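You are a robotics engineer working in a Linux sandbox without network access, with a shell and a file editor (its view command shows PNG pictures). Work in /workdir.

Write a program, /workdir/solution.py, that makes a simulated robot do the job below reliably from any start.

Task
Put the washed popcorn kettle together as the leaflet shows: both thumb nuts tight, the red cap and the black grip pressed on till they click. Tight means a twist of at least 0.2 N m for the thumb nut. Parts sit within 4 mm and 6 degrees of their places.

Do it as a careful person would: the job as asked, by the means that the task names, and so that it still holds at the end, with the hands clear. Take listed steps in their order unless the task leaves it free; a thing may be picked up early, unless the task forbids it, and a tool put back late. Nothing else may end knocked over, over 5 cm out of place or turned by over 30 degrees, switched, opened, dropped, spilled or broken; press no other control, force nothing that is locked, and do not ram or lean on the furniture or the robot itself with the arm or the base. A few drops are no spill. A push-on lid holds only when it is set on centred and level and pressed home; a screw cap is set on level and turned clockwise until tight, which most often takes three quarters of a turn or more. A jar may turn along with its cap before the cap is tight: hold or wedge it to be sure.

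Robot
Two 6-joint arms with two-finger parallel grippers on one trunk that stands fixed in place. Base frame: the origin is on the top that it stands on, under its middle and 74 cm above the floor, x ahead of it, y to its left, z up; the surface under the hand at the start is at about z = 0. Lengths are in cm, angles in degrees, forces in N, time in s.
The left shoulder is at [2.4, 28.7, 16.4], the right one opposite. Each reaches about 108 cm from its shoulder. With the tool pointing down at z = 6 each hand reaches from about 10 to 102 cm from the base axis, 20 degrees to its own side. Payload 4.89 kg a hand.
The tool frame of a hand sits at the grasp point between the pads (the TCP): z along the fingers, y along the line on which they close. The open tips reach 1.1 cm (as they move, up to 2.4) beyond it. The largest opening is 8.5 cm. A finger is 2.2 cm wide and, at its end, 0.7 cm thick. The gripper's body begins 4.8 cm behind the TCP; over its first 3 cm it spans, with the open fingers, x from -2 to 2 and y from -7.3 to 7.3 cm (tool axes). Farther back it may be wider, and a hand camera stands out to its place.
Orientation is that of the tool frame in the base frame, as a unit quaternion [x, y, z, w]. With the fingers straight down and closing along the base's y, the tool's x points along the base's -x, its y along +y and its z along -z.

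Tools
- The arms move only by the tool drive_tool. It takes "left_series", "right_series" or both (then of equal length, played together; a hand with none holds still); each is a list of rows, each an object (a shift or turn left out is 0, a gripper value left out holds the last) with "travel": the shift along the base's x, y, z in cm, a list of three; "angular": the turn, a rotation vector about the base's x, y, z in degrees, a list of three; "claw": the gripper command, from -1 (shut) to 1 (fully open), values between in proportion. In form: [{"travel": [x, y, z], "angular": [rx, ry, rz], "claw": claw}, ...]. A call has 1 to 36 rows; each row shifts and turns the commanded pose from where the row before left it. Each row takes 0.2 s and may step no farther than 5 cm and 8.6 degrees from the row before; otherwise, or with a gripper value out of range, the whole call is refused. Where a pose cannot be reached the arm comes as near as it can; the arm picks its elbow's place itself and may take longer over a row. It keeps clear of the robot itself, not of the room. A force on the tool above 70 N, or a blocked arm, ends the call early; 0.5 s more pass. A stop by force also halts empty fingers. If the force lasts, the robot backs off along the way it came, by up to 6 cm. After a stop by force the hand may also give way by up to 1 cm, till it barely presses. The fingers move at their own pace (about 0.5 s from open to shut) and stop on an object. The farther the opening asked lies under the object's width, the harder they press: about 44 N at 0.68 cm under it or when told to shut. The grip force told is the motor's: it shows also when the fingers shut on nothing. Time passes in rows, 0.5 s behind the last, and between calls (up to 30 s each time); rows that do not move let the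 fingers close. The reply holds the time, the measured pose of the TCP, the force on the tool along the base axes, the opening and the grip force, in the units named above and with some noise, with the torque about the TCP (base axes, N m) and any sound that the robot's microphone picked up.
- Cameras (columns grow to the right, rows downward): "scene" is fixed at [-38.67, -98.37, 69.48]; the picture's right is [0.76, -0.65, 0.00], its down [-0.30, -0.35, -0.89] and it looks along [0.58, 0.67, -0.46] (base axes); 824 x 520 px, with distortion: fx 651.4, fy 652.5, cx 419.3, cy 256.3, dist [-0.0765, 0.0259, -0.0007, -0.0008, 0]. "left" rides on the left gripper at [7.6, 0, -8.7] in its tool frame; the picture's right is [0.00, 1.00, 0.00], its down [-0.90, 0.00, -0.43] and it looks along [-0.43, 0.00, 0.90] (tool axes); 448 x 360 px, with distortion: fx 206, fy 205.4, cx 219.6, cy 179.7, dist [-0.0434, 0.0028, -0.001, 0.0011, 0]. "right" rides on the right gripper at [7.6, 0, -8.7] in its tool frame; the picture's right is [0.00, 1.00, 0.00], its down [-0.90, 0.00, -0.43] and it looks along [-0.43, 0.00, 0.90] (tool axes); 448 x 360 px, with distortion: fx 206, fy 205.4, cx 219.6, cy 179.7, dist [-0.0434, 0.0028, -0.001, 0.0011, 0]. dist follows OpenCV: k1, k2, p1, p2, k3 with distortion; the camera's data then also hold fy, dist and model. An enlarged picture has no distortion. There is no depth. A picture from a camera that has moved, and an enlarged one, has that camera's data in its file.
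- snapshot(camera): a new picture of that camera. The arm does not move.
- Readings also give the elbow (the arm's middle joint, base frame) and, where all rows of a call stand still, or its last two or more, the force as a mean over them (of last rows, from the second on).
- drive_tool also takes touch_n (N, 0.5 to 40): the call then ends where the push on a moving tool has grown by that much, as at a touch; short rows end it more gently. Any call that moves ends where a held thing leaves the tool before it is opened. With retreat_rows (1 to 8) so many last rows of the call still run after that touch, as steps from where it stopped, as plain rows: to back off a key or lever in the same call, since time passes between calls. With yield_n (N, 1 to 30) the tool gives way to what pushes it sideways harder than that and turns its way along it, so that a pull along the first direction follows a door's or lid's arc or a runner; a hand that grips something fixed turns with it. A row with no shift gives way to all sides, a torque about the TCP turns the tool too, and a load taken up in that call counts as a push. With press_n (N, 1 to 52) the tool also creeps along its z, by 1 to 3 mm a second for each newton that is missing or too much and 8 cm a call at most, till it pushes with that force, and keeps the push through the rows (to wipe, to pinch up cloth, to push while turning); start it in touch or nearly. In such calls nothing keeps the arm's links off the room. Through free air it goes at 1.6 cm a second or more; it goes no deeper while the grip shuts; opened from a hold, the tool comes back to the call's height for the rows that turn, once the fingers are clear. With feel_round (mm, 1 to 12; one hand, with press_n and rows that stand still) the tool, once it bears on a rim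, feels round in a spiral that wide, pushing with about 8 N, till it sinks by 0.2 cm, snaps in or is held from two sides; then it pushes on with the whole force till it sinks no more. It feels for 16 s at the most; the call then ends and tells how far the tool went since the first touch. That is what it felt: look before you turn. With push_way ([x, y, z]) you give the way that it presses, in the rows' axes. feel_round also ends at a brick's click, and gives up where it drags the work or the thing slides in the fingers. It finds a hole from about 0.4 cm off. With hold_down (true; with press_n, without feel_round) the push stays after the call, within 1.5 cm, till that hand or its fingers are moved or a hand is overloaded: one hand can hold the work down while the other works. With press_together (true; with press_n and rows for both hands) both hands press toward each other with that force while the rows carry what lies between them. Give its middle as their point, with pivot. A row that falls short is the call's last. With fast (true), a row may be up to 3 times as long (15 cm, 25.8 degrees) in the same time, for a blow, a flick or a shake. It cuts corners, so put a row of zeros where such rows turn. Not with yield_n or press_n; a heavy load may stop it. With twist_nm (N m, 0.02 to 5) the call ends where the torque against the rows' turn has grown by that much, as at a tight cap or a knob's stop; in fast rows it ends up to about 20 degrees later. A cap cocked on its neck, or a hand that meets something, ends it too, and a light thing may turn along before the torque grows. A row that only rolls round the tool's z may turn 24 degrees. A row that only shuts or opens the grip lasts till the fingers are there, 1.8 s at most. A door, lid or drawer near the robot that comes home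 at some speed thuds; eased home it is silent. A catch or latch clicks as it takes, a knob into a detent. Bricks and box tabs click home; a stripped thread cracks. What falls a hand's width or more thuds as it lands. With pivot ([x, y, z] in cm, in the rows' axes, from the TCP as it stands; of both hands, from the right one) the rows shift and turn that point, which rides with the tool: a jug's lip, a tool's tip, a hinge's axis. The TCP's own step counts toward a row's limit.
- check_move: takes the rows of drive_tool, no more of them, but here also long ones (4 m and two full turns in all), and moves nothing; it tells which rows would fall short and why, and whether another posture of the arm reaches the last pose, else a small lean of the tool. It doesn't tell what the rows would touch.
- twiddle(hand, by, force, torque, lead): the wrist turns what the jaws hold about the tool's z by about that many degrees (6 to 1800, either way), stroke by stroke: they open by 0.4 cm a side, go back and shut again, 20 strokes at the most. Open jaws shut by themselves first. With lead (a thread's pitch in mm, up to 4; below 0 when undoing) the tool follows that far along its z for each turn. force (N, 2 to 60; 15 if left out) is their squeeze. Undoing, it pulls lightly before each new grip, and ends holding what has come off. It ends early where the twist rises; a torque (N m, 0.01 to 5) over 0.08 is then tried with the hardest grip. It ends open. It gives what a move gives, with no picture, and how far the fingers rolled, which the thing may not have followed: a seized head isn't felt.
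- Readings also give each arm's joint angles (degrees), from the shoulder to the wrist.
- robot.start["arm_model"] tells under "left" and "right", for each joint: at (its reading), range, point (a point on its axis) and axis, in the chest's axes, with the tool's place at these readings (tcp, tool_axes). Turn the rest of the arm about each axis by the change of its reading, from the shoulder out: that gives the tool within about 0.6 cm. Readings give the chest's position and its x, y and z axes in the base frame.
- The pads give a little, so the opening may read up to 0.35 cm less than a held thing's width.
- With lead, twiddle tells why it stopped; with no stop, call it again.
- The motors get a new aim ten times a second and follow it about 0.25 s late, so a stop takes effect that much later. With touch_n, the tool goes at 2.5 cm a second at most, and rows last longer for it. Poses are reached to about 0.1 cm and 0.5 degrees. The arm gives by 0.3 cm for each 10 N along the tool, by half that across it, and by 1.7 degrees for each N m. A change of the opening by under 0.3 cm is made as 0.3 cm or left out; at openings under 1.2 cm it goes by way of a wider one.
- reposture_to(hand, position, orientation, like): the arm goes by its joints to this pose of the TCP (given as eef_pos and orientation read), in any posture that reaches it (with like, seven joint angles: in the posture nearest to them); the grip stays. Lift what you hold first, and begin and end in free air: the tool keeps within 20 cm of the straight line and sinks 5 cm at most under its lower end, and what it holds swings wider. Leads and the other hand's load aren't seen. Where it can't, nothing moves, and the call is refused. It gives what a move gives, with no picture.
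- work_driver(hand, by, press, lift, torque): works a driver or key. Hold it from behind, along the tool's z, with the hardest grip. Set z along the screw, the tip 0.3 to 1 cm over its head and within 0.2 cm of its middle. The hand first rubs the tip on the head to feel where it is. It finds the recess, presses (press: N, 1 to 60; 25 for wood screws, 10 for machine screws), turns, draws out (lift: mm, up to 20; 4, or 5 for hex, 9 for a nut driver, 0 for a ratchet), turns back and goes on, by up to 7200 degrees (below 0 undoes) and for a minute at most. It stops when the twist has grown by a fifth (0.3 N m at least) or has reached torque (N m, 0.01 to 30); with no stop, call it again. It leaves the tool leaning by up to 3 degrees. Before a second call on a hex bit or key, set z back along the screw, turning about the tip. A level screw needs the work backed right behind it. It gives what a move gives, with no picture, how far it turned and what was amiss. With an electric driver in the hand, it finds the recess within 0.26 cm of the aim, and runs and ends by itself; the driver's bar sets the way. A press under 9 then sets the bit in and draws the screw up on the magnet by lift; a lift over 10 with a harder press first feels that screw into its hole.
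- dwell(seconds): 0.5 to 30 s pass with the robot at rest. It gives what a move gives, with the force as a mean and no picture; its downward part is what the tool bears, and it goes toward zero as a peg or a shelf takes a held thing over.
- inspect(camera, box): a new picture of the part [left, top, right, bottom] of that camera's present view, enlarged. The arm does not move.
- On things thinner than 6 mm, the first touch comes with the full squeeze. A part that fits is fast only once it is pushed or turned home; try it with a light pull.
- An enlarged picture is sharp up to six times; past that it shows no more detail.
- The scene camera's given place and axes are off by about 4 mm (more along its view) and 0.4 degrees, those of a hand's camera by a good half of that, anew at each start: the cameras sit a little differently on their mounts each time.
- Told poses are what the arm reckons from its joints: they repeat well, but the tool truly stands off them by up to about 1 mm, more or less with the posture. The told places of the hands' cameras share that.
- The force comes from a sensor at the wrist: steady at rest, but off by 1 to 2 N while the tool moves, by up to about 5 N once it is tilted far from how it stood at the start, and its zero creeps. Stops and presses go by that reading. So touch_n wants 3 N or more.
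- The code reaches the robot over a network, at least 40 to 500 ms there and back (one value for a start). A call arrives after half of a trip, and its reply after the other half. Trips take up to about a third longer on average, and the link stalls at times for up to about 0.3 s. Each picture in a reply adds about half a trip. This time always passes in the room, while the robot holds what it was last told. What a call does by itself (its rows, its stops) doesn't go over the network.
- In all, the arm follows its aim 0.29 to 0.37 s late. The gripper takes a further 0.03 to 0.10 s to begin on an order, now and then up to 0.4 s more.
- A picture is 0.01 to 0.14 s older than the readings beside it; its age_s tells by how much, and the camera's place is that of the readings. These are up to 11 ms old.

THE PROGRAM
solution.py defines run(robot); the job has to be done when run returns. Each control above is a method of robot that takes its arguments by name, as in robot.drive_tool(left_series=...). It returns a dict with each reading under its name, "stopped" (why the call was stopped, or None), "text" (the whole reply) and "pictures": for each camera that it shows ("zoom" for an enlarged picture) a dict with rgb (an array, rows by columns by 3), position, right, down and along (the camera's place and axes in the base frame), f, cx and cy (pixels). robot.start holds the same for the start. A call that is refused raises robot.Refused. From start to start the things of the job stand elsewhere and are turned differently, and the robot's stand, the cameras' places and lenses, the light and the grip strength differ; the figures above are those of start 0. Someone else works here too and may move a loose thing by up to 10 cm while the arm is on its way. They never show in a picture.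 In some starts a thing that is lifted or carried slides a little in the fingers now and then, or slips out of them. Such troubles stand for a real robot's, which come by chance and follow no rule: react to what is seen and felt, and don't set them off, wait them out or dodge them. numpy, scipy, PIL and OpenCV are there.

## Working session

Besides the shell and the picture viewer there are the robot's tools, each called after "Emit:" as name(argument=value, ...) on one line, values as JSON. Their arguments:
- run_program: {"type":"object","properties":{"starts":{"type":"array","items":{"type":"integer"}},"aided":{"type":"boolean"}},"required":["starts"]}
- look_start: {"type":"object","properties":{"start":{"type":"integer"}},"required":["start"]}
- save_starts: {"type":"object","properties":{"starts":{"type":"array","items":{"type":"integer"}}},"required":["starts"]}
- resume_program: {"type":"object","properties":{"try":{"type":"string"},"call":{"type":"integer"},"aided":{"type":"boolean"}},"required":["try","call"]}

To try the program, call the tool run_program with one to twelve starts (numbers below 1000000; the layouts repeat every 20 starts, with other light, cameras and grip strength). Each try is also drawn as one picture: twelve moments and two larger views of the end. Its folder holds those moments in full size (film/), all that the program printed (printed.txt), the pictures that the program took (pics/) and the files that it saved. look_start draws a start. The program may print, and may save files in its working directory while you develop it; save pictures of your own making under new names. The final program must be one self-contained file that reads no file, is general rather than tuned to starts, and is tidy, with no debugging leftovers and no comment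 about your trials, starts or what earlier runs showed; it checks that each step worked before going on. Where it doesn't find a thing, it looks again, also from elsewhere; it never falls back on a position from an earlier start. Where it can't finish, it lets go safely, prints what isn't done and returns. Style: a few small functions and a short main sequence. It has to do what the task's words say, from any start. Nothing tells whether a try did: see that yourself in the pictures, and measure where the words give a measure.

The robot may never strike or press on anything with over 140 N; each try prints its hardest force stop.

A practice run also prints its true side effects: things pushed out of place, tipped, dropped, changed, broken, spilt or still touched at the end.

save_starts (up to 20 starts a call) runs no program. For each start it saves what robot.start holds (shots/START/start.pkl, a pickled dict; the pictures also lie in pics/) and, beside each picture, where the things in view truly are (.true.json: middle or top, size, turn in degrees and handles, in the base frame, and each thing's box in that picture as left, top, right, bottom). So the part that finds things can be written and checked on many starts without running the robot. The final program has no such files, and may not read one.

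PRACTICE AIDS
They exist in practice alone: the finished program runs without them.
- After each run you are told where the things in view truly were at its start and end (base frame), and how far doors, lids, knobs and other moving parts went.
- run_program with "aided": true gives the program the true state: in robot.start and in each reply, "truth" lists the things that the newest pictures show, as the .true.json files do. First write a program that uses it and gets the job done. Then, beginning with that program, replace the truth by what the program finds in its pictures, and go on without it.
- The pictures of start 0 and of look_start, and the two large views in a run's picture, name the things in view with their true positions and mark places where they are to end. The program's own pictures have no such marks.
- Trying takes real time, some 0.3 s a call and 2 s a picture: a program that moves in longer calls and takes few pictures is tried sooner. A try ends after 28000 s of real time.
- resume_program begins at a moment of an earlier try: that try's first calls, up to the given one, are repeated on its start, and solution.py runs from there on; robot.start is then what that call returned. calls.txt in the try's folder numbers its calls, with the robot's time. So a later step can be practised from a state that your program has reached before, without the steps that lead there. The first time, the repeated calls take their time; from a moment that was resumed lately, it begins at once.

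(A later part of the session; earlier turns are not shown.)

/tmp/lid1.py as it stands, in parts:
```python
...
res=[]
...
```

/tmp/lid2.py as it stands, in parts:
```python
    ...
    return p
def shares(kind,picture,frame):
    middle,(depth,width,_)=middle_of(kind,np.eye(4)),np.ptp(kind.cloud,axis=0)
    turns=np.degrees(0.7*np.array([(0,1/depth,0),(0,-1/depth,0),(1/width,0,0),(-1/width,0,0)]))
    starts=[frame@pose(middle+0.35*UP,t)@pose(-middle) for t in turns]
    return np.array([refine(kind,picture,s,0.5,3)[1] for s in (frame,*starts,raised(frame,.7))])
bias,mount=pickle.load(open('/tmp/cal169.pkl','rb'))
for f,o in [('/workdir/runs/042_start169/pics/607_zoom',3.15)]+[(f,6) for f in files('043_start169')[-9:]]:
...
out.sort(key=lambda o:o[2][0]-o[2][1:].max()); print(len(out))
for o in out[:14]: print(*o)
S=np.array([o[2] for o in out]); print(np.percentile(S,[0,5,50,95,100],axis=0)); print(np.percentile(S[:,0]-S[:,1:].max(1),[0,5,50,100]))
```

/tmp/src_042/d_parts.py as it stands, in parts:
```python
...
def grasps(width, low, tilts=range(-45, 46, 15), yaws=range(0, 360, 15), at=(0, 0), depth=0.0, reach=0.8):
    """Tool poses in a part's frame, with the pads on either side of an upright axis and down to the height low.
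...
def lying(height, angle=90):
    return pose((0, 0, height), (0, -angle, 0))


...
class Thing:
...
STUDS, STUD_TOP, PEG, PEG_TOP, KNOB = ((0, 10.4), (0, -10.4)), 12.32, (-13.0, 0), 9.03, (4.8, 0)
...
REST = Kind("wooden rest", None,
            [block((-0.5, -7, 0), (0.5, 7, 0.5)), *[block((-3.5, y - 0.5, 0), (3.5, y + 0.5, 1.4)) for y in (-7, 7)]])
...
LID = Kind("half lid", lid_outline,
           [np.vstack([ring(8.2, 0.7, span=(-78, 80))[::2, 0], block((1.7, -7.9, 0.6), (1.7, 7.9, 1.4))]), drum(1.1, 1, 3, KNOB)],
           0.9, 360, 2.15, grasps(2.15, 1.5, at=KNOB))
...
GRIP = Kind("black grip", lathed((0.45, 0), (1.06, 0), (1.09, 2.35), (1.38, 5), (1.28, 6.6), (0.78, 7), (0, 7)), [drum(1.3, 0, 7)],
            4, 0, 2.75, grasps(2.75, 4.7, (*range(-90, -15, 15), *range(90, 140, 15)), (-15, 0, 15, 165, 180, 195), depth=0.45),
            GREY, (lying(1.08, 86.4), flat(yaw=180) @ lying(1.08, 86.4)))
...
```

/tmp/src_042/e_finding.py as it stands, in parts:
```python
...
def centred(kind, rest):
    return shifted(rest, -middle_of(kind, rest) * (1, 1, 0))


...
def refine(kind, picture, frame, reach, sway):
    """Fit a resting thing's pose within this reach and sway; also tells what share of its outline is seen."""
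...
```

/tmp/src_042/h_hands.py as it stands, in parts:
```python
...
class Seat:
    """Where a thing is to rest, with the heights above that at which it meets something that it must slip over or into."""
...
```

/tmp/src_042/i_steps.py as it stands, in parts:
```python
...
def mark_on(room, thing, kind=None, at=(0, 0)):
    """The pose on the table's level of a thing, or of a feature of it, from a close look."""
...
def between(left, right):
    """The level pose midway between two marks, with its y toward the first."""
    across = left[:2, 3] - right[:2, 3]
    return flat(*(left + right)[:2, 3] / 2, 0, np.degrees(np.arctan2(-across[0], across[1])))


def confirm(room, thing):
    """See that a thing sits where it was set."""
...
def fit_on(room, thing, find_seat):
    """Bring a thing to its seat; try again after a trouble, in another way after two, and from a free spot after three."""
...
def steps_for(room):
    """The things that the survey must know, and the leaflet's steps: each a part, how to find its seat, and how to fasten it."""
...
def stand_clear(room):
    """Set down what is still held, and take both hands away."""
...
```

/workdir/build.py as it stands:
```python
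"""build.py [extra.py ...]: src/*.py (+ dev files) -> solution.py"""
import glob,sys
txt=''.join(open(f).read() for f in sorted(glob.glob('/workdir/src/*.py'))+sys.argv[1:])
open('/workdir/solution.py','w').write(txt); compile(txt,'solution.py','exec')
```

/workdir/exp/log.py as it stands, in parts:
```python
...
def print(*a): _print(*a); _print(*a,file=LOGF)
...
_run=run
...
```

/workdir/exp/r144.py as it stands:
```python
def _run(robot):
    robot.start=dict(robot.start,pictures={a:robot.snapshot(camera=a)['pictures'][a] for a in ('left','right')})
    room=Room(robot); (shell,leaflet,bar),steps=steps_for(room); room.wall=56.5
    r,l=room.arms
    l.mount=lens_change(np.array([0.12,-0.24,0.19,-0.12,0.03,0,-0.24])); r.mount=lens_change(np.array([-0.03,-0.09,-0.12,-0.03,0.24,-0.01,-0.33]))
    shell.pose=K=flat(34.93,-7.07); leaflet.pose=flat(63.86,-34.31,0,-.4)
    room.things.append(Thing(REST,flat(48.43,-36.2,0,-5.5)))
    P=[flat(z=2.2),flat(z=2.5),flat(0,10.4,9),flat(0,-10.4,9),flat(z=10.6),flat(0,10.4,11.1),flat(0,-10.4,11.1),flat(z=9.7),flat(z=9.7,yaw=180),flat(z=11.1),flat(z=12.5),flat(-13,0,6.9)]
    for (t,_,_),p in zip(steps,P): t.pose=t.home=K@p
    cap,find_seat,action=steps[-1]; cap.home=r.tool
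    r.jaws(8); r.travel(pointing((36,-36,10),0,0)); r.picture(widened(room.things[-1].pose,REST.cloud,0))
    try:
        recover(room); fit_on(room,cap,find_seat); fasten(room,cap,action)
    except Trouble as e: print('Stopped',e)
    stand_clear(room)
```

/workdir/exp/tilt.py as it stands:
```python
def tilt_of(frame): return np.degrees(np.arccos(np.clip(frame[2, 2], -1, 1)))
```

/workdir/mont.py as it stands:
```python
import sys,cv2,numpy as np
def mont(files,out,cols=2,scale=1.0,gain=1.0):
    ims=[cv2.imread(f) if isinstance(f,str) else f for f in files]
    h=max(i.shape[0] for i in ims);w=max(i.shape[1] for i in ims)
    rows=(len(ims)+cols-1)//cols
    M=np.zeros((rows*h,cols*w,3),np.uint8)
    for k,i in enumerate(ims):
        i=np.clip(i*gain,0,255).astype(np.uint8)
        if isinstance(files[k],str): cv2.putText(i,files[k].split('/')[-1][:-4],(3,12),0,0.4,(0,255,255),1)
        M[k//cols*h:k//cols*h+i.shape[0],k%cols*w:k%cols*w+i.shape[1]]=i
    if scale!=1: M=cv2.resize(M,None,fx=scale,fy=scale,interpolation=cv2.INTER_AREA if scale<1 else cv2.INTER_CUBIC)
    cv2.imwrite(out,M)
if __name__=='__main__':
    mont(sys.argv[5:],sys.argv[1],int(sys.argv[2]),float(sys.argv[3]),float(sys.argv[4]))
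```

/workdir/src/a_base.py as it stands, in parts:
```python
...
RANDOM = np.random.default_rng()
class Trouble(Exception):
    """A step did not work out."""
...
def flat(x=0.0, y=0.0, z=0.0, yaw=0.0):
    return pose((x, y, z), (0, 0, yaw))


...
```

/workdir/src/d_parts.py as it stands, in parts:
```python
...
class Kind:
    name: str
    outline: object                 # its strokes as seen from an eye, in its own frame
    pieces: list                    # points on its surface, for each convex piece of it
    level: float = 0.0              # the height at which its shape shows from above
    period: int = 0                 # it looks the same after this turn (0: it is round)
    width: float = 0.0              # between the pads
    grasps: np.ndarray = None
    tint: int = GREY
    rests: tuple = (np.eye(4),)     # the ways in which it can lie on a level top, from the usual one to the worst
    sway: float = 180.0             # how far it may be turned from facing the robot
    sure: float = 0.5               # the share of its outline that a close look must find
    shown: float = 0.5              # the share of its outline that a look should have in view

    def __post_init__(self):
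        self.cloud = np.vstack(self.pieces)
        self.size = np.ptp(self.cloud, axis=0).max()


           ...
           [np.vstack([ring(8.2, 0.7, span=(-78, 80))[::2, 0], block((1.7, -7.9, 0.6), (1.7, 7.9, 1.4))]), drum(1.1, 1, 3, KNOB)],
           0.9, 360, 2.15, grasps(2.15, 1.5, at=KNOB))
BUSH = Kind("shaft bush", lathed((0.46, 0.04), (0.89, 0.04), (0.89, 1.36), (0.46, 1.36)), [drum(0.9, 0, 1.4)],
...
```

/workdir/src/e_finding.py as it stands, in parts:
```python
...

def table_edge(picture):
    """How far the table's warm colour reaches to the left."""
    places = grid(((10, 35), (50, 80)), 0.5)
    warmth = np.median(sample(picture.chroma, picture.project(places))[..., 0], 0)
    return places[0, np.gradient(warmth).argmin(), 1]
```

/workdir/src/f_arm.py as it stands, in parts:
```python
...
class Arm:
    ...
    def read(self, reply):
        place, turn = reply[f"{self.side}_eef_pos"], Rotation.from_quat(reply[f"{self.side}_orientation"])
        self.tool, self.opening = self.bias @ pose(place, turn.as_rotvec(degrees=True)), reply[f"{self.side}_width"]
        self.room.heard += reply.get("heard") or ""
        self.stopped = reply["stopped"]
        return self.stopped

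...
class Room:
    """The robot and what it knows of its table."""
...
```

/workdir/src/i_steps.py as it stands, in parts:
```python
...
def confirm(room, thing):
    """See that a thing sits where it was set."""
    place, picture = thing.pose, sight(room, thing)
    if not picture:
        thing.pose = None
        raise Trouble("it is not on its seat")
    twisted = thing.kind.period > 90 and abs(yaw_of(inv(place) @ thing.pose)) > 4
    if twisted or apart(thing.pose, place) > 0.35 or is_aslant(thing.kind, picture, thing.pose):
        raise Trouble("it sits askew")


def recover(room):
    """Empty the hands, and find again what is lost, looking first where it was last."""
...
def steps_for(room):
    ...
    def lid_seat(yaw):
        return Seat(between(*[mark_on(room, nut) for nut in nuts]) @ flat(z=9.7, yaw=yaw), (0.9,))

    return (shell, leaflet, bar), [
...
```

```bash
cd /workdir && python3 - <<'E'
import glob
def rep(old,new):
    hits=[f for f in glob.glob('src/*.py') if old in open(f).read()]
    assert len(hits)==1,(old,hits)
    t=open(hits[0]).read(); assert t.count(old)==1
    open(hits[0],'w').write(t.replace(old,new))
rep('''    sway: float = 180.0  ''','''    snags: tuple = ()               # the ways in which it can hang on an edge, just above its seat
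    sway: float = 180.0  ''')
rep('''0.9, 360, 2.15, grasps(2.15, 1.5, at=KNOB))''','''0.9, 360, 2.15, grasps(2.15, 1.5, at=KNOB), snags=(lying(0.87, -6.2), lying(-0.17, 6.2), flat(z=0.7)))''')
rep('''def table_edge(picture):''','''def is_snagged(kind, picture, frame):
    """Whether a thing's outline fits the picture better as it would hang on an edge than flat on its seat."""
    seated, *snagged = [refine(kind, picture, frame @ way, 0.5, 3)[1] for way in (np.eye(4), *kind.snags)]
    return any(share > seated + 0.03 for share in snagged)


def table_edge(picture):''')
rep('''        raise Trouble("it sits askew")
''','''        raise Trouble("it sits askew")
    if is_snagged(thing.kind, picture, thing.pose):
        raise Trouble("it hangs on an edge")
''')
rep('''        return Seat(between(*[mark_on(room, nut) for nut in nuts]) @ flat(z=9.7, yaw=yaw), (0.9,))
''','''        off_the_bar = flat(yaw=yaw) @ flat(0.06, 0, 9.7)
        return Seat(between(*[mark_on(room, nut) for nut in nuts]) @ off_the_bar, (0.9,))
''')
E
python3 build.py
python3 - <<'E'
t=open('/tmp/lid2.py').read()
a=t.index('def shares'); b=t.index('bias,mount=')
t=t[:a]+'''def shares(kind,picture,frame):
    return np.array([refine(kind, picture, frame @ way, 0.5, 3)[1] for way in (np.eye(4), *kind.snags)])
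'''+t[b:]
open('/tmp/lid3.py','w').write(t.replace('out[:14]','out[:8]'))
t=open('/tmp/lid1.py').read(); t=t[:t.index('ims=[]')]+'''
open('/workdir/exp/r169b.py','w').write("BIAS,LMOUNT,RMOUNT,K=map(np.array,%r)\\n"%([m.tolist() for m in (bias,mount,res[1][1],res[1][0])],)+open('/tmp/r169b.txt').read())
'''
open('/tmp/lid4.py','w').write(t)
open('/tmp/r169b.txt','w').write('''def _run(robot):
    robot.start=dict(robot.start,pictures={a:robot.snapshot(camera=a)['pictures'][a] for a in ('left','right')})
    robot.start.update({k:v for k,v in robot.dwell(seconds=0.5).items() if k!='pictures'})
    room=Room(robot); (shell,leaflet,bar),steps=steps_for(room); room.wall=65.5
    r,l=room.arms; l.mount,r.mount,l.bias=LMOUNT,RMOUNT,BIAS; l.tool=l.aim=BIAS@l.tool
    shell.pose=K; leaflet.pose=flat(63.9,-24); room.things.append(Thing(REST,flat(42.7,-27.2,0,1)))
    P=[flat(z=2.2),flat(z=2.5),flat(0,10.4,9),flat(0,-10.4,9),flat(z=10.6),flat(0,10.4,11.1),flat(0,-10.4,11.1),flat(z=9.7),flat(z=9.7,yaw=180)]
    P=[K@p for p in P]+[flat(47.3,-37.9),flat(39.9,42.6),flat(41.2,53.5,0,-123)@centred(GRIP,GRIP.rests[0]),flat(29.9,-45.5)]
    for (t,_,_),p in zip(steps,P): t.pose=t.home=p
    lid,find_seat,_=steps[8]; lid.home=flat(35.9,25.8,0,181)
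    try: confirm(room,lid); print('PASSED THE BAD LID')
    except Trouble as e: print('confirm:',e)
    for i in range(11):
        lid,find_seat,_=steps[8-i%2]
        if i: lid.home=flat(30+RANDOM.uniform(-5,5),27,0,RANDOM.uniform(0,360))@flat(-4.9)
        fit_on(room,lid,find_seat); print(i,[(u['centre'],u['yaw'],u['tilt']) for u in robot.truth if u['name']=='half lid'])
    stand_clear(room)
''')
E
OMP_NUM_THREADS=1 python3 /tmp/lid3.py; python3 /tmp/lid4.py; python3 build.py exp/tilt.py exp/log.py exp/r169b.py
```

```text
BAD 607_zoom [0.8  0.97 0.63 0.71] 0.5s
BAD 616_zoom [0.79 0.98 0.61 0.81] 0.6s
BAD 619_zoom [0.78 0.86 0.6  0.67] 0.3s
BAD 622_zoom [0.79 0.95 0.56 0.61] 0.4s
BAD 625_zoom [0.77 0.85 0.67 0.69] 0.3s
BAD 628_zoom [0.79 0.99 0.57 0.81] 0.5s
BAD 631_zoom [0.73 0.84 0.68 0.75] 0.3s
BAD 634_zoom [0.74 0.93 0.56 0.61] 0.4s
BAD 637_zoom [0.76 0.85 0.63 0.75] 0.3s
BAD 640_zoom [0.78 0.98 0.5  0.8 ] 0.4s
69
038_start149 691 [0.62 0.68 0.72 0.98]
039_start150 665 [0.67 0.87 0.57 0.66]
034_start152 456 [0.69 0.5  0.64 0.35]
039_start149 1420 [0.84 0.69 0.63 0.79]
039_start154 474 [0.85 0.66 0.73 0.79]
034_start150 380 [0.85 0.64 0.52 0.78]
038_start153 528 [0.84 0.66 0.7  0.77]
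033_start129 418 [0.9  0.8  0.78 0.83]
[[0.62 0.3  0.42 0.35]
 [0.79 0.54 0.52 0.54]
 [0.93 0.7  0.69 0.75]
 [1.   0.8  0.84 0.83]
 [1.   0.87 0.86 0.98]]
[-0.36  0.06  0.17  0.27]
32
0.9758064516129032 [34.97  3.02  0.    0.    0.    0.01]
0.9660126138752628 [34.98  3.02 -0.    0.    0.   -0.12]
```

Emit:
resume_program(try="042_start169", call=554, aided=true)

```text
start 169: the program ran to its end; ended at 2160 s after 665 calls; force stops 0; side effects: none; picture: runs/044_start169/film.png
truly, at the start (base frame, cm): inner pot middle [57.2, 29.1, 4.1], turned 157.0 degrees; stirrer middle [26.1, -21.1, 6.3], turned -111.0 degrees; crossbar middle [42.7, -27.2, 1.7], turned -89.0 degrees; spacer middle [40.4, -47.4, 0.8], turned -99.0 degrees; half lid middle [15.5, 22.9, 1.5], turned 156.0 degrees; spacer middle [36.4, -39.9, 0.8], turned -59.0 degrees; half lid middle [31.0, 25.8, 1.5], turned -89.0 degrees; shaft bush middle [47.3, -37.9, 0.7], turned -118.0 degrees; drive gear middle [39.9, 42.6, 0.8], turned -13.0 degrees; thumb nut middle [22.4, -38.8, 0.8], turned 158.0 degrees; shaft cap middle [29.9, -45.5, 0.9], turned -42.0 degrees; handle grip middle [41.2, 53.5, 1.3], turned -123.0 degrees; kettle leaflet middle [63.9, -24.0, 13.3], turned -90.0 degrees; wooden rest middle [42.7, -27.2, 0.7], turned -89.0 degrees; kettle shell middle [32.2, 3.0, 6.2], turned -90.0 degrees; pod stand leaflet middle [88.6, 32.0, 13.3], turned 90.0 degrees
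truly, at the end (base frame, cm): inner pot middle [34.9, 3.0, 6.3], turned 142.0 degrees; stirrer middle [34.9, 2.9, 8.8], turned -90.0 degrees; crossbar middle [34.9, 3.0, 10.8], turned -90.0 degrees; half lid middle [39.9, 2.9, 11.2], turned 90.0 degrees; half lid middle [29.9, 3.1, 11.2], turned -90.0 degrees; shaft bush middle [47.3, -37.9, 0.7], turned -118.0 degrees; drive gear middle [39.9, 42.6, 0.8], turned -13.0 degrees; thumb nut middle [35.0, 13.4, 11.8], turned 118.0 degrees; thumb nut middle [34.9, -7.4, 11.8], turned 77.0 degrees; shaft cap middle [29.9, -45.5, 0.9], turned -42.0 degrees; handle grip middle [41.2, 53.5, 1.3], turned -123.0 degrees
confirm: it hangs on an edge
0 [([39.8, 2.9, 11.2], 90.0, 0), ([30.0, 3.0, 11.2], -90.0, 0)]
1 [([39.9, 2.9, 11.2], 90.0, 0), ([30.0, 3.0, 11.2], -90.0, 0)]
2 [([39.9, 2.9, 11.2], 90.0, 0), ([30.0, 3.0, 11.2], -90.0, 0)]
3 [([39.9, 3.0, 11.2], 90.0, 0), ([30.0, 3.0, 11.2], -90.0, 0)]
4 [([39.9, 2.9, 11.2], 90.0, 0), ([29.9, 2.9, 11.2], -91.0, 0)]
5 [([39.9, 2.9, 11.2], 90.0, 0), ([29.9, 2.9, 11.2], -91.0, 0)]
6 [([39.9, 2.9, 11.2], 90.0, 0), ([29.9, 3.1, 11.2], -90.0, 0)]
7 [([39.9, 3.0, 11.2], 90.0, 0), ([29.9, 3.1, 11.2], -90.0, 0)]
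8 [([39.9, 3.0, 11.2], 90.0, 0), ([30.0, 3.0, 11.2], -90.0, 0)]
half lid: the left arm did not get there: stopped in row 7 (left hand): the held thing left the tool; the commanded pose is now the measured one
9 [([39.9, 2.9, 11.2], 90.0, 0), ([30.0, 3.0, 11.2], -90.0, 0)]
10 [([39.9, 2.9, 11.2], 90.0, 0), ([29.9, 3.1, 11.2], -90.0, 0)]
```

```bash
cd /workdir && grep "thread 0.9" runs/044_start169/log.txt | sed 's/.*hop//' | sort | uniq -c; python3 build.py && md5sum solution.py && diff /tmp/solution_042.py solution.py; rm -rf /tmp/src_045; cp -r src /tmp/src_045
```

```text
      1  None
     11  [0. 0. 0.]
5c67761f10b26c67cf1755acf7704035  solution.py
500a501
>     snags: tuple = ()               # the ways in which it can hang on an edge, just above its seat
547c548
<            0.9, 360, 2.15, grasps(2.15, 1.5, at=KNOB))
---
>            0.9, 360, 2.15, grasps(2.15, 1.5, at=KNOB), snags=(lying(0.87, -6.2), lying(-0.17, 6.2), flat(z=0.7)))
650a652,657
> def is_snagged(kind, picture, frame):
>     """Whether a thing's outline fits the picture better as it would hang on an edge than flat on its seat."""
>     seated, *snagged = [refine(kind, picture, frame @ way, 0.5, 3)[1] for way in (np.eye(4), *kind.snags)]
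>     return any(share > seated + 0.03 for share in snagged)
> 
> 
1343a1351,1352
>     if is_snagged(thing.kind, picture, thing.pose):
>         raise Trouble("it hangs on an edge")
1426c1435,1436
<         return Seat(between(*[mark_on(room, nut) for nut in nuts]) @ flat(z=9.7, yaw=yaw), (0.9,))
---
>         off_the_bar = flat(yaw=yaw) @ flat(0.06, 0, 9.7)
>         return Seat(between(*[mark_on(room, nut) for nut in nuts]) @ off_the_bar, (0.9,))
```

Emit:
run_program(starts=[179,180,181,182,183,184,185,186,187,188,189,190])

```text
start 179: the program ran to its end; ended at 1165 s after 582 calls; force stops 0; side effects: none; picture: runs/045_start179/film.png
truly, at the start (base frame, cm): inner pot middle [58.2, 18.6, 4.1], turned 31.0 degrees; stirrer middle [26.3, -26.2, 6.3], turned -95.0 degrees; crossbar middle [46.1, -30.4, 1.7], turned -91.0 degrees; half lid middle [19.6, 20.2, 1.5], turned 94.0 degrees; spacer middle [15.1, -7.5, 0.8], turned 76.0 degrees; half lid middle [36.8, 22.9, 1.5], turned -90.0 degrees; shaft bush middle [25.6, -41.8, 0.7], turned -40.0 degrees; drive gear middle [19.1, 44.6, 0.8], turned 139.0 degrees; thumb nut middle [31.6, -40.5, 0.8], turned -121.0 degrees; thumb nut middle [42.0, -45.5, 0.8], turned -107.0 degrees; shaft cap middle [21.2, -41.2, 0.9], turned 58.0 degrees; handle grip middle [37.1, 38.9, 1.3], turned -88.0 degrees; kettle leaflet middle [63.6, -34.2, 13.3], turned -90.0 degrees; wooden rest middle [46.1, -30.4, 0.7], turned -91.0 degrees; kettle shell middle [32.2, -2.0, 6.2], turned -90.0 degrees; decaf pod carton middle [85.5, -24.0, 5.0], turned 95.0 degrees
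truly, at the end (base frame, cm): inner pot middle [35.0, -2.1, 6.3], turned -14.0 degrees; stirrer middle [34.9, -2.0, 8.8], turned -91.0 degrees; crossbar middle [35.0, -2.1, 10.8], turned 90.0 degrees; spacer middle [34.9, -12.4, 9.8], turned 53.0 degrees; half lid middle [39.9, -2.1, 11.2], turned 89.0 degrees; spacer middle [35.1, 8.3, 9.8], turned 94.0 degrees; half lid middle [30.0, -2.0, 11.2], turned -91.0 degrees; shaft bush middle [34.9, -2.0, 11.8], turned -86.0 degrees; drive gear middle [35.0, -2.1, 13.3], turned 89.0 degrees; thumb nut middle [34.9, -12.4, 11.8], turned 129.0 degrees; thumb nut middle [35.0, 8.4, 11.8], turned -60.0 degrees; shaft cap middle [34.9, -2.0, 15.0], turned -17.0 degrees; handle grip middle [22.0, -1.9, 10.3], turned 61.0 degrees
The kettle is put together.

start 180: the program ran to its end; ended at 1471 s after 656 calls; force stops 0; side effects: none; picture: runs/045_start180/film.png
truly, at the start (base frame, cm): inner pot middle [54.0, 12.7, 4.1], turned -177.0 degrees; stirrer middle [29.0, -25.0, 6.3], turned -65.0 degrees; crossbar middle [46.3, -32.7, 1.7], turned -91.0 degrees; spacer middle [34.2, -45.7, 0.8], turned 179.0 degrees; half lid middle [21.1, 32.3, 1.5], turned -81.0 degrees; spacer middle [17.4, -18.5, 0.8], turned 4.0 degrees; half lid middle [36.2, 25.0, 1.5], turned -83.0 degrees; shaft bush middle [36.5, -39.2, 0.7], turned 169.0 degrees; drive gear middle [35.5, 45.9, 0.8], turned 143.0 degrees; thumb nut middle [26.9, -37.7, 0.8], turned -99.0 degrees; shaft cap middle [28.6, -46.0, 0.9], turned 119.0 degrees; handle grip middle [15.3, 5.6, 1.3], turned 49.0 degrees; kettle leaflet middle [62.4, -26.1, 13.3], turned -92.0 degrees; kettle shell middle [32.2, -2.0, 6.2], turned -90.0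 degrees; wooden rest middle [46.3, -32.7, 0.7], turned -91.0 degrees; ristretto pod carton middle [85.5, -46.0, 5.0], turned 93.0 degrees
truly, at the end (base frame, cm): inner pot middle [34.9, -2.1, 6.3], turned 153.0 degrees; stirrer middle [34.9, -2.1, 8.8], turned -90.0 degrees; crossbar middle [34.9, -2.0, 10.8], turned 90.0 degrees; half lid middle [29.9, -2.1, 11.2], turned -90.0 degrees; spacer middle [35.0, -12.4, 9.8], turned -40.0 degrees; half lid middle [39.9, -2.1, 11.2], turned 89.0 degrees; shaft bush middle [34.9, -2.1, 11.8], turned 81.0 degrees; drive gear middle [35.0, -2.1, 13.3], turned -180.0 degrees; thumb nut middle [35.0, 8.4, 11.8], turned 163.0 degrees; thumb nut middle [34.9, -12.4, 11.8], turned 180.0 degrees; shaft cap middle [34.9, -2.1, 15.0], turned 44.0 degrees; handle grip middle [22.0, -2.0, 10.3], turned 126.0 degrees
black grip: it sits askew
The kettle is put together.

start 181: the program ran to its end; ended at 1146 s after 599 calls; force stops 0; side effects: none; picture: runs/045_start181/film.png
truly, at the start (base frame, cm): inner pot middle [54.5, 17.1, 4.1], turned -172.0 degrees; stirrer middle [29.0, -30.0, 6.3], turned -65.0 degrees; crossbar middle [46.2, -32.3, 1.7], turned -111.0 degrees; spacer middle [10.9, -18.2, 0.8], turned 79.0 degrees; half lid middle [4.4, 16.9, 1.5], turned 112.0 degrees; spacer middle [14.5, -22.3, 0.8], turned 140.0 degrees; half lid middle [21.2, 15.7, 1.5], turned -49.0 degrees; shaft bush middle [38.5, -47.0, 0.7], turned -174.0 degrees; drive gear middle [40.3, 43.0, 0.8], turned 79.0 degrees; thumb nut middle [45.7, -54.6, 0.8], turned -97.0 degrees; shaft cap middle [20.2, -44.7, 0.9], turned -143.0 degrees; handle grip middle [25.5, 36.6, 1.3], turned -111.0 degrees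; kettle leaflet middle [63.9, -34.0, 13.3], turned -90.0 degrees; wooden rest middle [46.2, -32.3, 0.7], turned -111.0 degrees; kettle shell middle [32.2, -7.0, 6.2], turned -90.0 degrees; pod stand leaflet middle [88.6, 22.0, 13.3], turned 90.0 degrees
truly, at the end (base frame, cm): inner pot middle [34.9, -7.0, 6.3], turned 158.0 degrees; stirrer middle [34.9, -7.0, 8.8], turned -91.0 degrees; crossbar middle [34.9, -7.0, 10.8], turned -90.0 degrees; spacer middle [34.8, -17.5, 9.8], turned 18.0 degrees; half lid middle [30.0, -7.0, 11.2], turned -90.0 degrees; half lid middle [39.8, -7.1, 11.2], turned 89.0 degrees; shaft bush middle [34.9, -7.0, 11.8], turned 97.0 degrees; drive gear middle [34.9, -7.0, 13.3], turned 179.0 degrees; thumb nut middle [35.0, 3.3, 11.8], turned -58.0 degrees; thumb nut middle [34.8, -17.5, 11.8], turned 15.0 degrees; shaft cap middle [34.9, -7.0, 15.0], turned 142.0 degrees; handle grip middle [21.9, -6.9, 10.3], turned -74.0 degrees
drive gear: the fingers did not get it
drive gear: it is not where it was seen
The kettle is put together.

start 182: the program ran to its end; ended at 1149 s after 616 calls; force stops 0; side effects: none; picture: runs/045_start182/film.png
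truly, at the start (base frame, cm): inner pot middle [53.8, 26.6, 4.1], turned 84.0 degrees; stirrer middle [24.5, -26.9, 6.3], turned -11.0 degrees; crossbar middle [44.9, -22.3, 1.7], turned -85.0 degrees; half lid middle [33.6, 24.7, 1.5], turned 99.0 degrees; spacer middle [37.3, -26.2, 0.8], turned -18.0 degrees; half lid middle [43.1, 43.2, 1.5], turned 164.0 degrees; shaft bush middle [22.7, -46.8, 0.7], turned 66.0 degrees; drive gear middle [22.6, 48.4, 0.8], turned 87.0 degrees; thumb nut middle [28.3, -40.5, 0.8], turned -166.0 degrees; thumb nut middle [33.2, -11.9, 0.8], turned -82.0 degrees; shaft cap middle [33.8, -42.3, 0.9], turned 128.0 degrees; handle grip middle [11.0, 12.7, 1.3], turned 116.0 degrees; kettle leaflet middle [63.3, -30.0, 13.3], turned -92.0 degrees; pod stand leaflet middle [88.6, 32.0, 13.3], turned 90.0 degrees; wooden rest middle [44.9, -22.3, 0.7], turned -85.0 degrees; kettle shell middle [32.2, 3.0, 6.2], turned -90.0 degrees
truly, at the end (base frame, cm): inner pot middle [35.0, 3.0, 6.3], turned 129.0 degrees; stirrer middle [35.0, 3.0, 8.8], turned 0.0 degrees; crossbar middle [35.0, 3.0, 10.8], turned -91.0 degrees; spacer middle [34.9, -7.5, 9.8], turned -46.0 degrees; half lid middle [40.0, 2.9, 11.2], turned 88.0 degrees; spacer middle [35.0, 13.4, 9.8], turned 50.0 degrees; half lid middle [30.0, 2.9, 11.2], turned -91.0 degrees; drive gear middle [35.0, 3.0, 13.3], turned 90.0 degrees; thumb nut middle [35.0, 13.4, 11.8], turned 97.0 degrees; thumb nut middle [34.9, -7.4, 11.8], turned -92.0 degrees; shaft cap middle [35.0, 3.0, 15.0], turned 52.0 degrees; handle grip middle [22.0, 3.0, 10.3], turned -60.0 degrees
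shaft bush: the right arm did not get there: stopped in row 6 (right hand): the held thing left the tool; the commanded pose is now the measured one
The kettle is put together.

start 183: the program ran to its end; ended at 1238 s after 590 calls; force stops 0; side effects: none; picture: runs/045_start183/film.png
truly, at the start (base frame, cm): inner pot middle [57.3, 24.3, 4.1], turned 98.0 degrees; stirrer middle [23.9, -18.9, 6.3], turned 85.0 degrees; crossbar middle [43.1, -25.6, 1.7], turned -88.0 degrees; spacer middle [24.4, -42.7, 0.8], turned -16.0 degrees; half lid middle [20.9, 29.9, 1.5], turned -162.0 degrees; spacer middle [8.9, -8.9, 0.8], turned -145.0 degrees; half lid middle [41.2, 30.4, 1.5], turned 95.0 degrees; shaft bush middle [13.9, -28.0, 0.7], turned -172.0 degrees; drive gear middle [19.4, 40.6, 0.8], turned -165.0 degrees; thumb nut middle [35.7, -22.0, 0.8], turned 146.0 degrees; thumb nut middle [28.6, -41.4, 0.8], turned -169.0 degrees; shaft cap middle [33.0, -36.4, 0.9], turned -129.0 degrees; handle grip middle [36.6, 45.7, 1.3], turned -61.0 degrees; kettle leaflet middle [62.5, -26.8, 13.3], turned -95.0 degrees; wooden rest middle [43.1, -25.6, 0.7], turned -88.0 degrees; kettle shell middle [32.2, 3.0, 6.2], turned -90.0 degrees
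truly, at the end (base frame, cm): inner pot middle [35.1, 3.0, 6.3], turned 128.0 degrees; stirrer middle [35.0, 3.0, 8.8], turned 90.0 degrees; crossbar middle [35.0, 3.0, 10.8], turned -90.0 degrees; spacer middle [35.1, 13.4, 9.8], turned -124.0 degrees; half lid middle [40.0, 2.9, 11.2], turned 90.0 degrees; spacer middle [34.9, -7.4, 9.8], turned -129.0 degrees; half lid middle [30.1, 3.0, 11.2], turned -90.0 degrees; shaft bush middle [35.0, 3.0, 11.8], turned 84.0 degrees; drive gear middle [35.0, 3.0, 13.3], turned 180.0 degrees; thumb nut middle [35.0, 13.4, 11.8], turned -180.0 degrees; thumb nut middle [35.0, -7.4, 11.8], turned 78.0 degrees; shaft cap middle [35.0, 3.0, 15.0], turned 141.0 degrees; handle grip middle [22.0, 3.0, 10.3], turned 75.0 degrees
The kettle is put together.

start 184: the program ran to its end; ended at 1353 s after 637 calls; force stops 0; side effects: none; picture: runs/045_start184/film.png
truly, at the start (base frame, cm): inner pot middle [54.1, 20.8, 4.1], turned 141.0 degrees; stirrer middle [21.6, -35.1, 6.3], turned 9.0 degrees; crossbar middle [48.5, -36.2, 1.7], turned -95.0 degrees; spacer middle [17.6, -4.4, 0.8], turned 107.0 degrees; half lid middle [11.3, 22.7, 1.5], turned 65.0 degrees; spacer middle [33.9, -25.4, 0.8], turned 61.0 degrees; half lid middle [35.1, 22.4, 1.5], turned -73.0 degrees; shaft bush middle [30.1, -61.6, 0.7], turned -117.0 degrees; drive gear middle [38.3, 37.1, 0.8], turned 131.0 degrees; thumb nut middle [5.2, -8.8, 0.8], turned 55.0 degrees; thumb nut middle [27.7, -47.4, 0.8], turned 71.0 degrees; shaft cap middle [33.4, -38.9, 0.9], turned 30.0 degrees; handle grip middle [23.7, 17.1, 1.3], turned 20.0 degrees; kettle leaflet middle [63.9, -34.0, 13.3], turned -90.0 degrees; wooden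 rest middle [48.5, -36.2, 0.7], turned -95.0 degrees; ristretto pod carton middle [85.5, -51.0, 5.0], turned 93.0 degrees
truly, at the end (base frame, cm): inner pot middle [35.0, -7.1, 6.3], turned 111.0 degrees; crossbar middle [35.0, -7.0, 10.8], turned 90.0 degrees; spacer middle [34.9, -17.4, 9.8], turned 78.0 degrees; half lid middle [30.0, -7.0, 11.2], turned -90.0 degrees; half lid middle [40.0, -7.0, 11.2], turned 90.0 degrees; drive gear middle [35.0, -7.1, 13.3], turned 179.0 degrees; thumb nut middle [34.9, -17.4, 11.8], turned 42.0 degrees; shaft cap middle [35.0, -7.1, 15.0], turned -75.0 degrees; handle grip middle [21.9, -7.0, 10.3], turned 60.0 degrees
thumb nut: the fingers did not get it
thumb nut: it is not where it was seen
The kettle is put together.

start 185: the program ran to its end; ended at 1504 s after 652 calls; force stops 0; side effects: none; picture: runs/045_start185/film.png
truly, at the start (base frame, cm): inner pot middle [55.8, 8.1, 4.1], turned -80.0 degrees; stirrer middle [22.0, -41.2, 6.3], turned 166.0 degrees; crossbar middle [40.3, -29.9, 1.7], turned -90.0 degrees; spacer middle [45.7, -46.4, 0.8], turned -165.0 degrees; half lid middle [7.3, 27.2, 1.5], turned -155.0 degrees; spacer middle [20.7, -27.3, 0.8], turned 98.0 degrees; shaft bush middle [31.9, -56.7, 0.7], turned 76.0 degrees; drive gear middle [40.0, 31.9, 0.8], turned 169.0 degrees; thumb nut middle [20.0, -58.3, 0.8], turned -86.0 degrees; thumb nut middle [28.2, -27.3, 0.8], turned -11.0 degrees; shaft cap middle [42.0, -8.0, 0.9], turned 80.0 degrees; handle grip middle [20.0, 39.1, 1.3], turned -20.0 degrees; ristretto pod carton middle [80.5, -46.0, 5.0], turned 93.0 degrees; kettle leaflet middle [59.7, -24.8, 13.3], turned -90.0 degrees; lungo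 pod carton middle [80.5, -35.0, 5.0], turned 88.0 degrees; decaf pod carton middle [80.5, -24.0, 5.0], turned 95.0 degrees
truly, at the end (base frame, cm): inner pot middle [29.9, -2.1, 6.3], turned -110.0 degrees; stirrer middle [29.9, -2.1, 8.8], turned 90.0 degrees; crossbar middle [29.9, -2.0, 10.8], turned 90.0 degrees; half lid middle [34.8, -2.0, 11.2], turned 89.0 degrees; spacer middle [29.9, -12.4, 9.8], turned -6.0 degrees; half lid middle [25.0, -2.0, 11.2], turned -90.0 degrees; drive gear middle [29.9, -2.1, 13.3], turned 180.0 degrees; thumb nut middle [29.9, -12.4, 11.8], turned -139.0 degrees; thumb nut middle [30.0, 8.4, 11.8], turned -48.0 degrees; shaft cap middle [29.9, -2.1, 15.0], turned 83.0 degrees; handle grip middle [17.0, -2.0, 10.3], turned 93.0 degrees
The kettle is put together.

start 186: the program ran to its end; ended at 1182 s after 609 calls; force stops 0; side effects: none; picture: runs/045_start186/film.png
truly, at the start (base frame, cm): inner pot middle [61.8, 17.5, 4.1], turned 23.0 degrees; stirrer middle [26.0, -34.1, 6.3], turned 100.0 degrees; crossbar middle [43.9, -36.0, 1.7], turned -82.0 degrees; spacer middle [37.8, -46.7, 0.8], turned -157.0 degrees; spacer middle [50.5, -50.3, 0.8], turned 14.0 degrees; half lid middle [41.5, 20.1, 1.5], turned -64.0 degrees; shaft bush middle [18.2, -48.7, 0.7], turned -83.0 degrees; drive gear middle [35.2, 35.5, 0.8], turned -50.0 degrees; thumb nut middle [55.1, -7.6, 0.8], turned 10.0 degrees; thumb nut middle [27.3, -49.0, 0.8], turned 21.0 degrees; shaft cap middle [38.3, -52.1, 0.9], turned 164.0 degrees; handle grip middle [25.3, 33.0, 1.3], turned 69.0 degrees; kettle leaflet middle [64.3, -38.5, 13.3], turned -89.0 degrees; wooden rest middle [43.9, -36.0, 0.7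], turned -82.0 degrees; kettle shell middle [32.2, -7.0, 6.2], turned -90.0 degrees; pod stand leaflet middle [88.6, 22.0, 13.3], turned 90.0 degrees
truly, at the end (base frame, cm): inner pot middle [34.9, -7.2, 6.3], turned -22.0 degrees; stirrer middle [34.9, -7.1, 8.8], turned -1.0 degrees; crossbar middle [34.9, -7.1, 10.8], turned 90.0 degrees; spacer middle [35.1, 3.3, 9.8], turned 112.0 degrees; half lid middle [29.9, -7.1, 11.2], turned -90.0 degrees; spacer middle [34.8, -17.5, 9.8], turned 103.0 degrees; half lid middle [39.9, -7.2, 11.2], turned 89.0 degrees; shaft bush middle [34.9, -7.1, 11.8], turned -158.0 degrees; drive gear middle [35.0, -7.1, 13.3], turned -1.0 degrees; thumb nut middle [35.0, 3.4, 11.8], turned 14.0 degrees; thumb nut middle [34.8, -17.4, 11.8], turned -93.0 degrees; shaft cap middle [34.9, -7.1, 15.0], turned 87.0 degrees; handle grip middle [21.9, -6.9, 10.3], turned 61.0 degrees
half lid: it could not be lifted
The kettle is put together.

start 187: the program ran to its end; ended at 1122 s after 594 calls; force stops 0; side effects: none; picture: runs/045_start187/film.png
truly, at the start (base frame, cm): inner pot middle [59.1, 24.4, 4.1], turned -125.0 degrees; stirrer middle [22.6, -18.4, 6.3], turned -87.0 degrees; crossbar middle [45.4, -28.2, 1.7], turned -87.0 degrees; spacer middle [35.4, -37.7, 0.8], turned -130.0 degrees; half lid middle [14.1, 27.7, 1.5], turned 90.0 degrees; spacer middle [12.1, -29.6, 0.8], turned -26.0 degrees; half lid middle [29.1, 20.6, 1.5], turned -4.0 degrees; shaft bush middle [49.7, -0.5, 0.7], turned -166.0 degrees; drive gear middle [31.7, 34.0, 0.8], turned 36.0 degrees; thumb nut middle [37.6, -20.0, 0.8], turned 40.0 degrees; thumb nut middle [26.7, -43.0, 0.8], turned 102.0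 degrees; shaft cap middle [32.8, -25.9, 0.9], turned -69.0 degrees; handle grip middle [37.6, 45.3, 1.3], turned 72.0 degrees; kettle leaflet middle [63.2, -16.6, 13.3], turned -89.0 degrees; wooden rest middle [45.4, -28.2, 0.7], turned -87.0 degrees; decaf pod carton middle [85.5, -19.0, 5.0], turned 95.0 degrees
truly, at the end (base frame, cm): inner pot middle [35.0, 3.0, 6.3], turned -95.0 degrees; stirrer middle [35.0, 3.0, 8.8], turned -91.0 degrees; crossbar middle [34.9, 3.0, 10.8], turned 90.0 degrees; spacer middle [35.1, 13.3, 9.8], turned 110.0 degrees; half lid middle [39.9, 2.9, 11.2], turned 89.0 degrees; spacer middle [34.9, -7.5, 9.8], turned -160.0 degrees; half lid middle [30.1, 2.9, 11.2], turned -90.0 degrees; shaft bush middle [35.0, 3.0, 11.8], turned -130.0 degrees; drive gear middle [35.0, 3.0, 13.3], turned 89.0 degrees; thumb nut middle [35.0, 13.4, 11.8], turned 33.0 degrees; thumb nut middle [34.9, -7.4, 11.8], turned 5.0 degrees; shaft cap middle [35.0, 3.0, 15.0], turned 6.0 degrees; handle grip middle [22.0, 3.0, 10.3], turned 59.0 degrees
The kettle is put together.

start 188: the program ran to its end; ended at 1327 s after 594 calls; force stops 0; side effects: none; picture: runs/045_start188/film.png
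truly, at the start (base frame, cm): inner pot middle [48.5, 30.1, 4.1], turned 115.0 degrees; stirrer middle [21.4, -31.9, 6.3], turned 179.0 degrees; crossbar middle [40.9, -22.3, 1.7], turned -72.0 degrees; spacer middle [9.7, -8.9, 0.8], turned -36.0 degrees; half lid middle [6.5, 16.9, 1.5], turned 9.0 degrees; spacer middle [47.9, -47.4, 0.8], turned -11.0 degrees; half lid middle [28.4, 25.8, 1.5], turned -88.0 degrees; shaft bush middle [45.0, -37.2, 0.7], turned -151.0 degrees; drive gear middle [22.7, 48.0, 0.8], turned 117.0 degrees; thumb nut middle [28.9, -14.2, 0.8], turned -129.0 degrees; shaft cap middle [49.6, -27.9, 0.9], turned 57.0 degrees; handle grip middle [47.6, 47.9, 1.3], turned -175.0 degrees; kettle leaflet middle [63.8, -27.1, 13.3], turned -88.0 degrees; wooden rest middle [40.9, -22.3, 0.7], turned -72.0 degrees; kettle shell middle [32.2, 3.0, 6.2], turned -90.0 degrees; pod stand leaflet middle [88.6, 32.0, 13.3], turned 90.0 degrees
truly, at the end (base frame, cm): inner pot middle [34.9, 2.9, 6.3], turned 115.0 degrees; stirrer middle [34.9, 2.9, 8.8], turned 90.0 degrees; crossbar middle [35.0, 3.0, 10.8], turned -90.0 degrees; spacer middle [34.9, -7.4, 9.8], turned -21.0 degrees; half lid middle [39.9, 2.9, 11.2], turned 90.0 degrees; half lid middle [30.0, 3.0, 11.2], turned -91.0 degrees; shaft bush middle [35.0, 3.0, 11.8], turned -62.0 degrees; drive gear middle [34.9, 2.9, 13.3], turned 90.0 degrees; thumb nut middle [35.0, 13.3, 11.8], turned -154.0 degrees; thumb nut middle [34.9, -7.5, 11.8], turned -167.0 degrees; shaft cap middle [34.9, 2.9, 15.0], turned 118.0 degrees; handle grip middle [22.0, 3.0, 10.3], turned 45.0 degrees
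The kettle is put together.

start 189: the program ran to its end; ended at 1243 s after 602 calls; force stops 0; side effects: none; picture: runs/045_start189/film.png
truly, at the start (base frame, cm): inner pot middle [57.2, 29.1, 4.1], turned 157.0 degrees; stirrer middle [26.1, -21.1, 6.3], turned -111.0 degrees; crossbar middle [42.7, -27.2, 1.7], turned -89.0 degrees; spacer middle [40.4, -47.4, 0.8], turned -99.0 degrees; half lid middle [15.5, 22.9, 1.5], turned 156.0 degrees; spacer middle [36.4, -39.9, 0.8], turned -59.0 degrees; half lid middle [31.0, 25.8, 1.5], turned -89.0 degrees; shaft bush middle [47.3, -37.9, 0.7], turned -118.0 degrees; drive gear middle [39.9, 42.6, 0.8], turned -13.0 degrees; thumb nut middle [22.4, -38.8, 0.8], turned 158.0 degrees; thumb nut middle [11.9, -21.1, 0.8], turned -155.0 degrees; shaft cap middle [29.9, -45.5, 0.9], turned -42.0 degrees; handle grip middle [41.2, 53.5, 1.3], turned -123.0 degrees; kettle leaflet middle [63.9, -24.0, 13.3], turned -90.0 degrees; wooden rest middle [42.7, -27.2, 0.7], turned -89.0 degrees; pod stand leaflet middle [88.6, 32.0, 13.3], turned 90.0 degrees
truly, at the end (base frame, cm): inner pot middle [35.0, 2.9, 6.3], turned 141.0 degrees; stirrer middle [35.0, 3.0, 8.8], turned -90.0 degrees; crossbar middle [34.9, 3.0, 10.8], turned -90.0 degrees; half lid middle [40.0, 2.9, 11.2], turned 90.0 degrees; spacer middle [34.9, -7.5, 9.8], turned -177.0 degrees; half lid middle [30.0, 3.0, 11.2], turned -91.0 degrees; shaft bush middle [35.0, 3.0, 11.8], turned -85.0 degrees; drive gear middle [35.0, 2.9, 13.3], turned -90.0 degrees; thumb nut middle [35.0, 13.4, 11.8], turned 61.0 degrees; thumb nut middle [34.9, -7.4, 11.8], turned 76.0 degrees; shaft cap middle [35.0, 3.0, 15.0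], turned -102.0 degrees; handle grip middle [22.0, 3.0, 10.3], turned 37.0 degrees
The kettle is put together.

start 190: the program ran to its end; ended at 1288 s after 615 calls; force stops 0; side effects: none; picture: runs/045_start190/film.png
truly, at the start (base frame, cm): inner pot middle [55.3, 20.6, 4.1], turned 62.0 degrees; stirrer middle [29.6, -30.8, 6.3], turned -75.0 degrees; crossbar middle [46.5, -32.4, 1.7], turned -74.0 degrees; spacer middle [16.8, -24.4, 0.8], turned 92.0 degrees; half lid middle [10.3, 11.9, 1.5], turned 168.0 degrees; half lid middle [29.6, 15.2, 1.5], turned -62.0 degrees; shaft bush middle [42.6, -60.9, 0.7], turned 167.0 degrees; drive gear middle [24.6, 35.0, 0.8], turned 49.0 degrees; thumb nut middle [26.6, -56.9, 0.8], turned -151.0 degrees; thumb nut middle [42.8, -51.6, 0.8], turned 98.0 degrees; shaft cap middle [17.4, -42.8, 0.9], turned 82.0 degrees; handle grip middle [38.2, 28.4, 1.3], turned -150.0 degrees; kettle leaflet middle [64.2, -33.3, 13.3], turned -91.0 degrees; wooden rest middle [46.5, -32.4, 0.7], turned -74.0 degrees; kettle shell middle [32.2, -7.0, 6.2], turned -90.0 degrees; pod stand leaflet middle [88.6, 22.0, 13.3], turned 90.0 degrees
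truly, at the end (base frame, cm): inner pot middle [35.0, -7.1, 6.3], turned 18.0 degrees; stirrer middle [35.0, -7.1, 8.8], turned 180.0 degrees; crossbar middle [34.9, -7.0, 10.8], turned 90.0 degrees; spacer middle [34.9, 3.4, 9.8], turned -42.0 degrees; half lid middle [39.9, -7.0, 11.2], turned 90.0 degrees; spacer middle [34.9, -17.5, 9.8], turned -90.0 degrees; half lid middle [29.9, -7.1, 11.2], turned -90.0 degrees; drive gear middle [35.0, -7.1, 13.3], turned 89.0 degrees; thumb nut middle [34.9, -17.4, 11.8], turned 110.0 degrees; thumb nut middle [34.9, 3.4, 11.8], turned 165.0 degrees; shaft cap middle [35.0, -7.1, 15.0], turned 21.0 degrees; handle grip middle [21.9, -7.0, 10.3], turned 46.0 degrees
stirrer: it is not where it was seen
shaft bush: the right arm did not get there: stopped in row 13 (right hand): the held thing left the tool; the commanded pose is now the measured one
The kettle is put together.
```

```bash
cd /workdir && md5sum solution.py runs/045_start190/solution.py && python3 - <<'E'
import glob
from mont import mont
def table(run):
    run='runs/'+run
    calls=[(int(l.split()[0]),l.split()[-1]) for l in open(run+'/calls.txt') if l.split()[0].isdigit()]
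    files=sorted([f for f in glob.glob(run+'/pics/*.png') if '/000_' not in f],key=lambda f:int(f.split('/')[-1].split('_')[0]))
    P=[n for n,k in calls if k in('snapshot','inspect')]; assert len(P)==len(files)
    last=max(n for n,k in calls if k=='twiddle')
    return [f for n,f in zip(P,files) if n>last]
a=table('045_start184'); b=table('045_start186')
i=next(k for k,f in enumerate(b) if 'zoom' not in f)
mont(a[:2]+a[4:6]+b[i-2:i+6],'/tmp/m.png',4,.75,1.1)
E
```

```text
5c67761f10b26c67cf1755acf7704035  solution.py
5c67761f10b26c67cf1755acf7704035  runs/045_start190/solution.py
```

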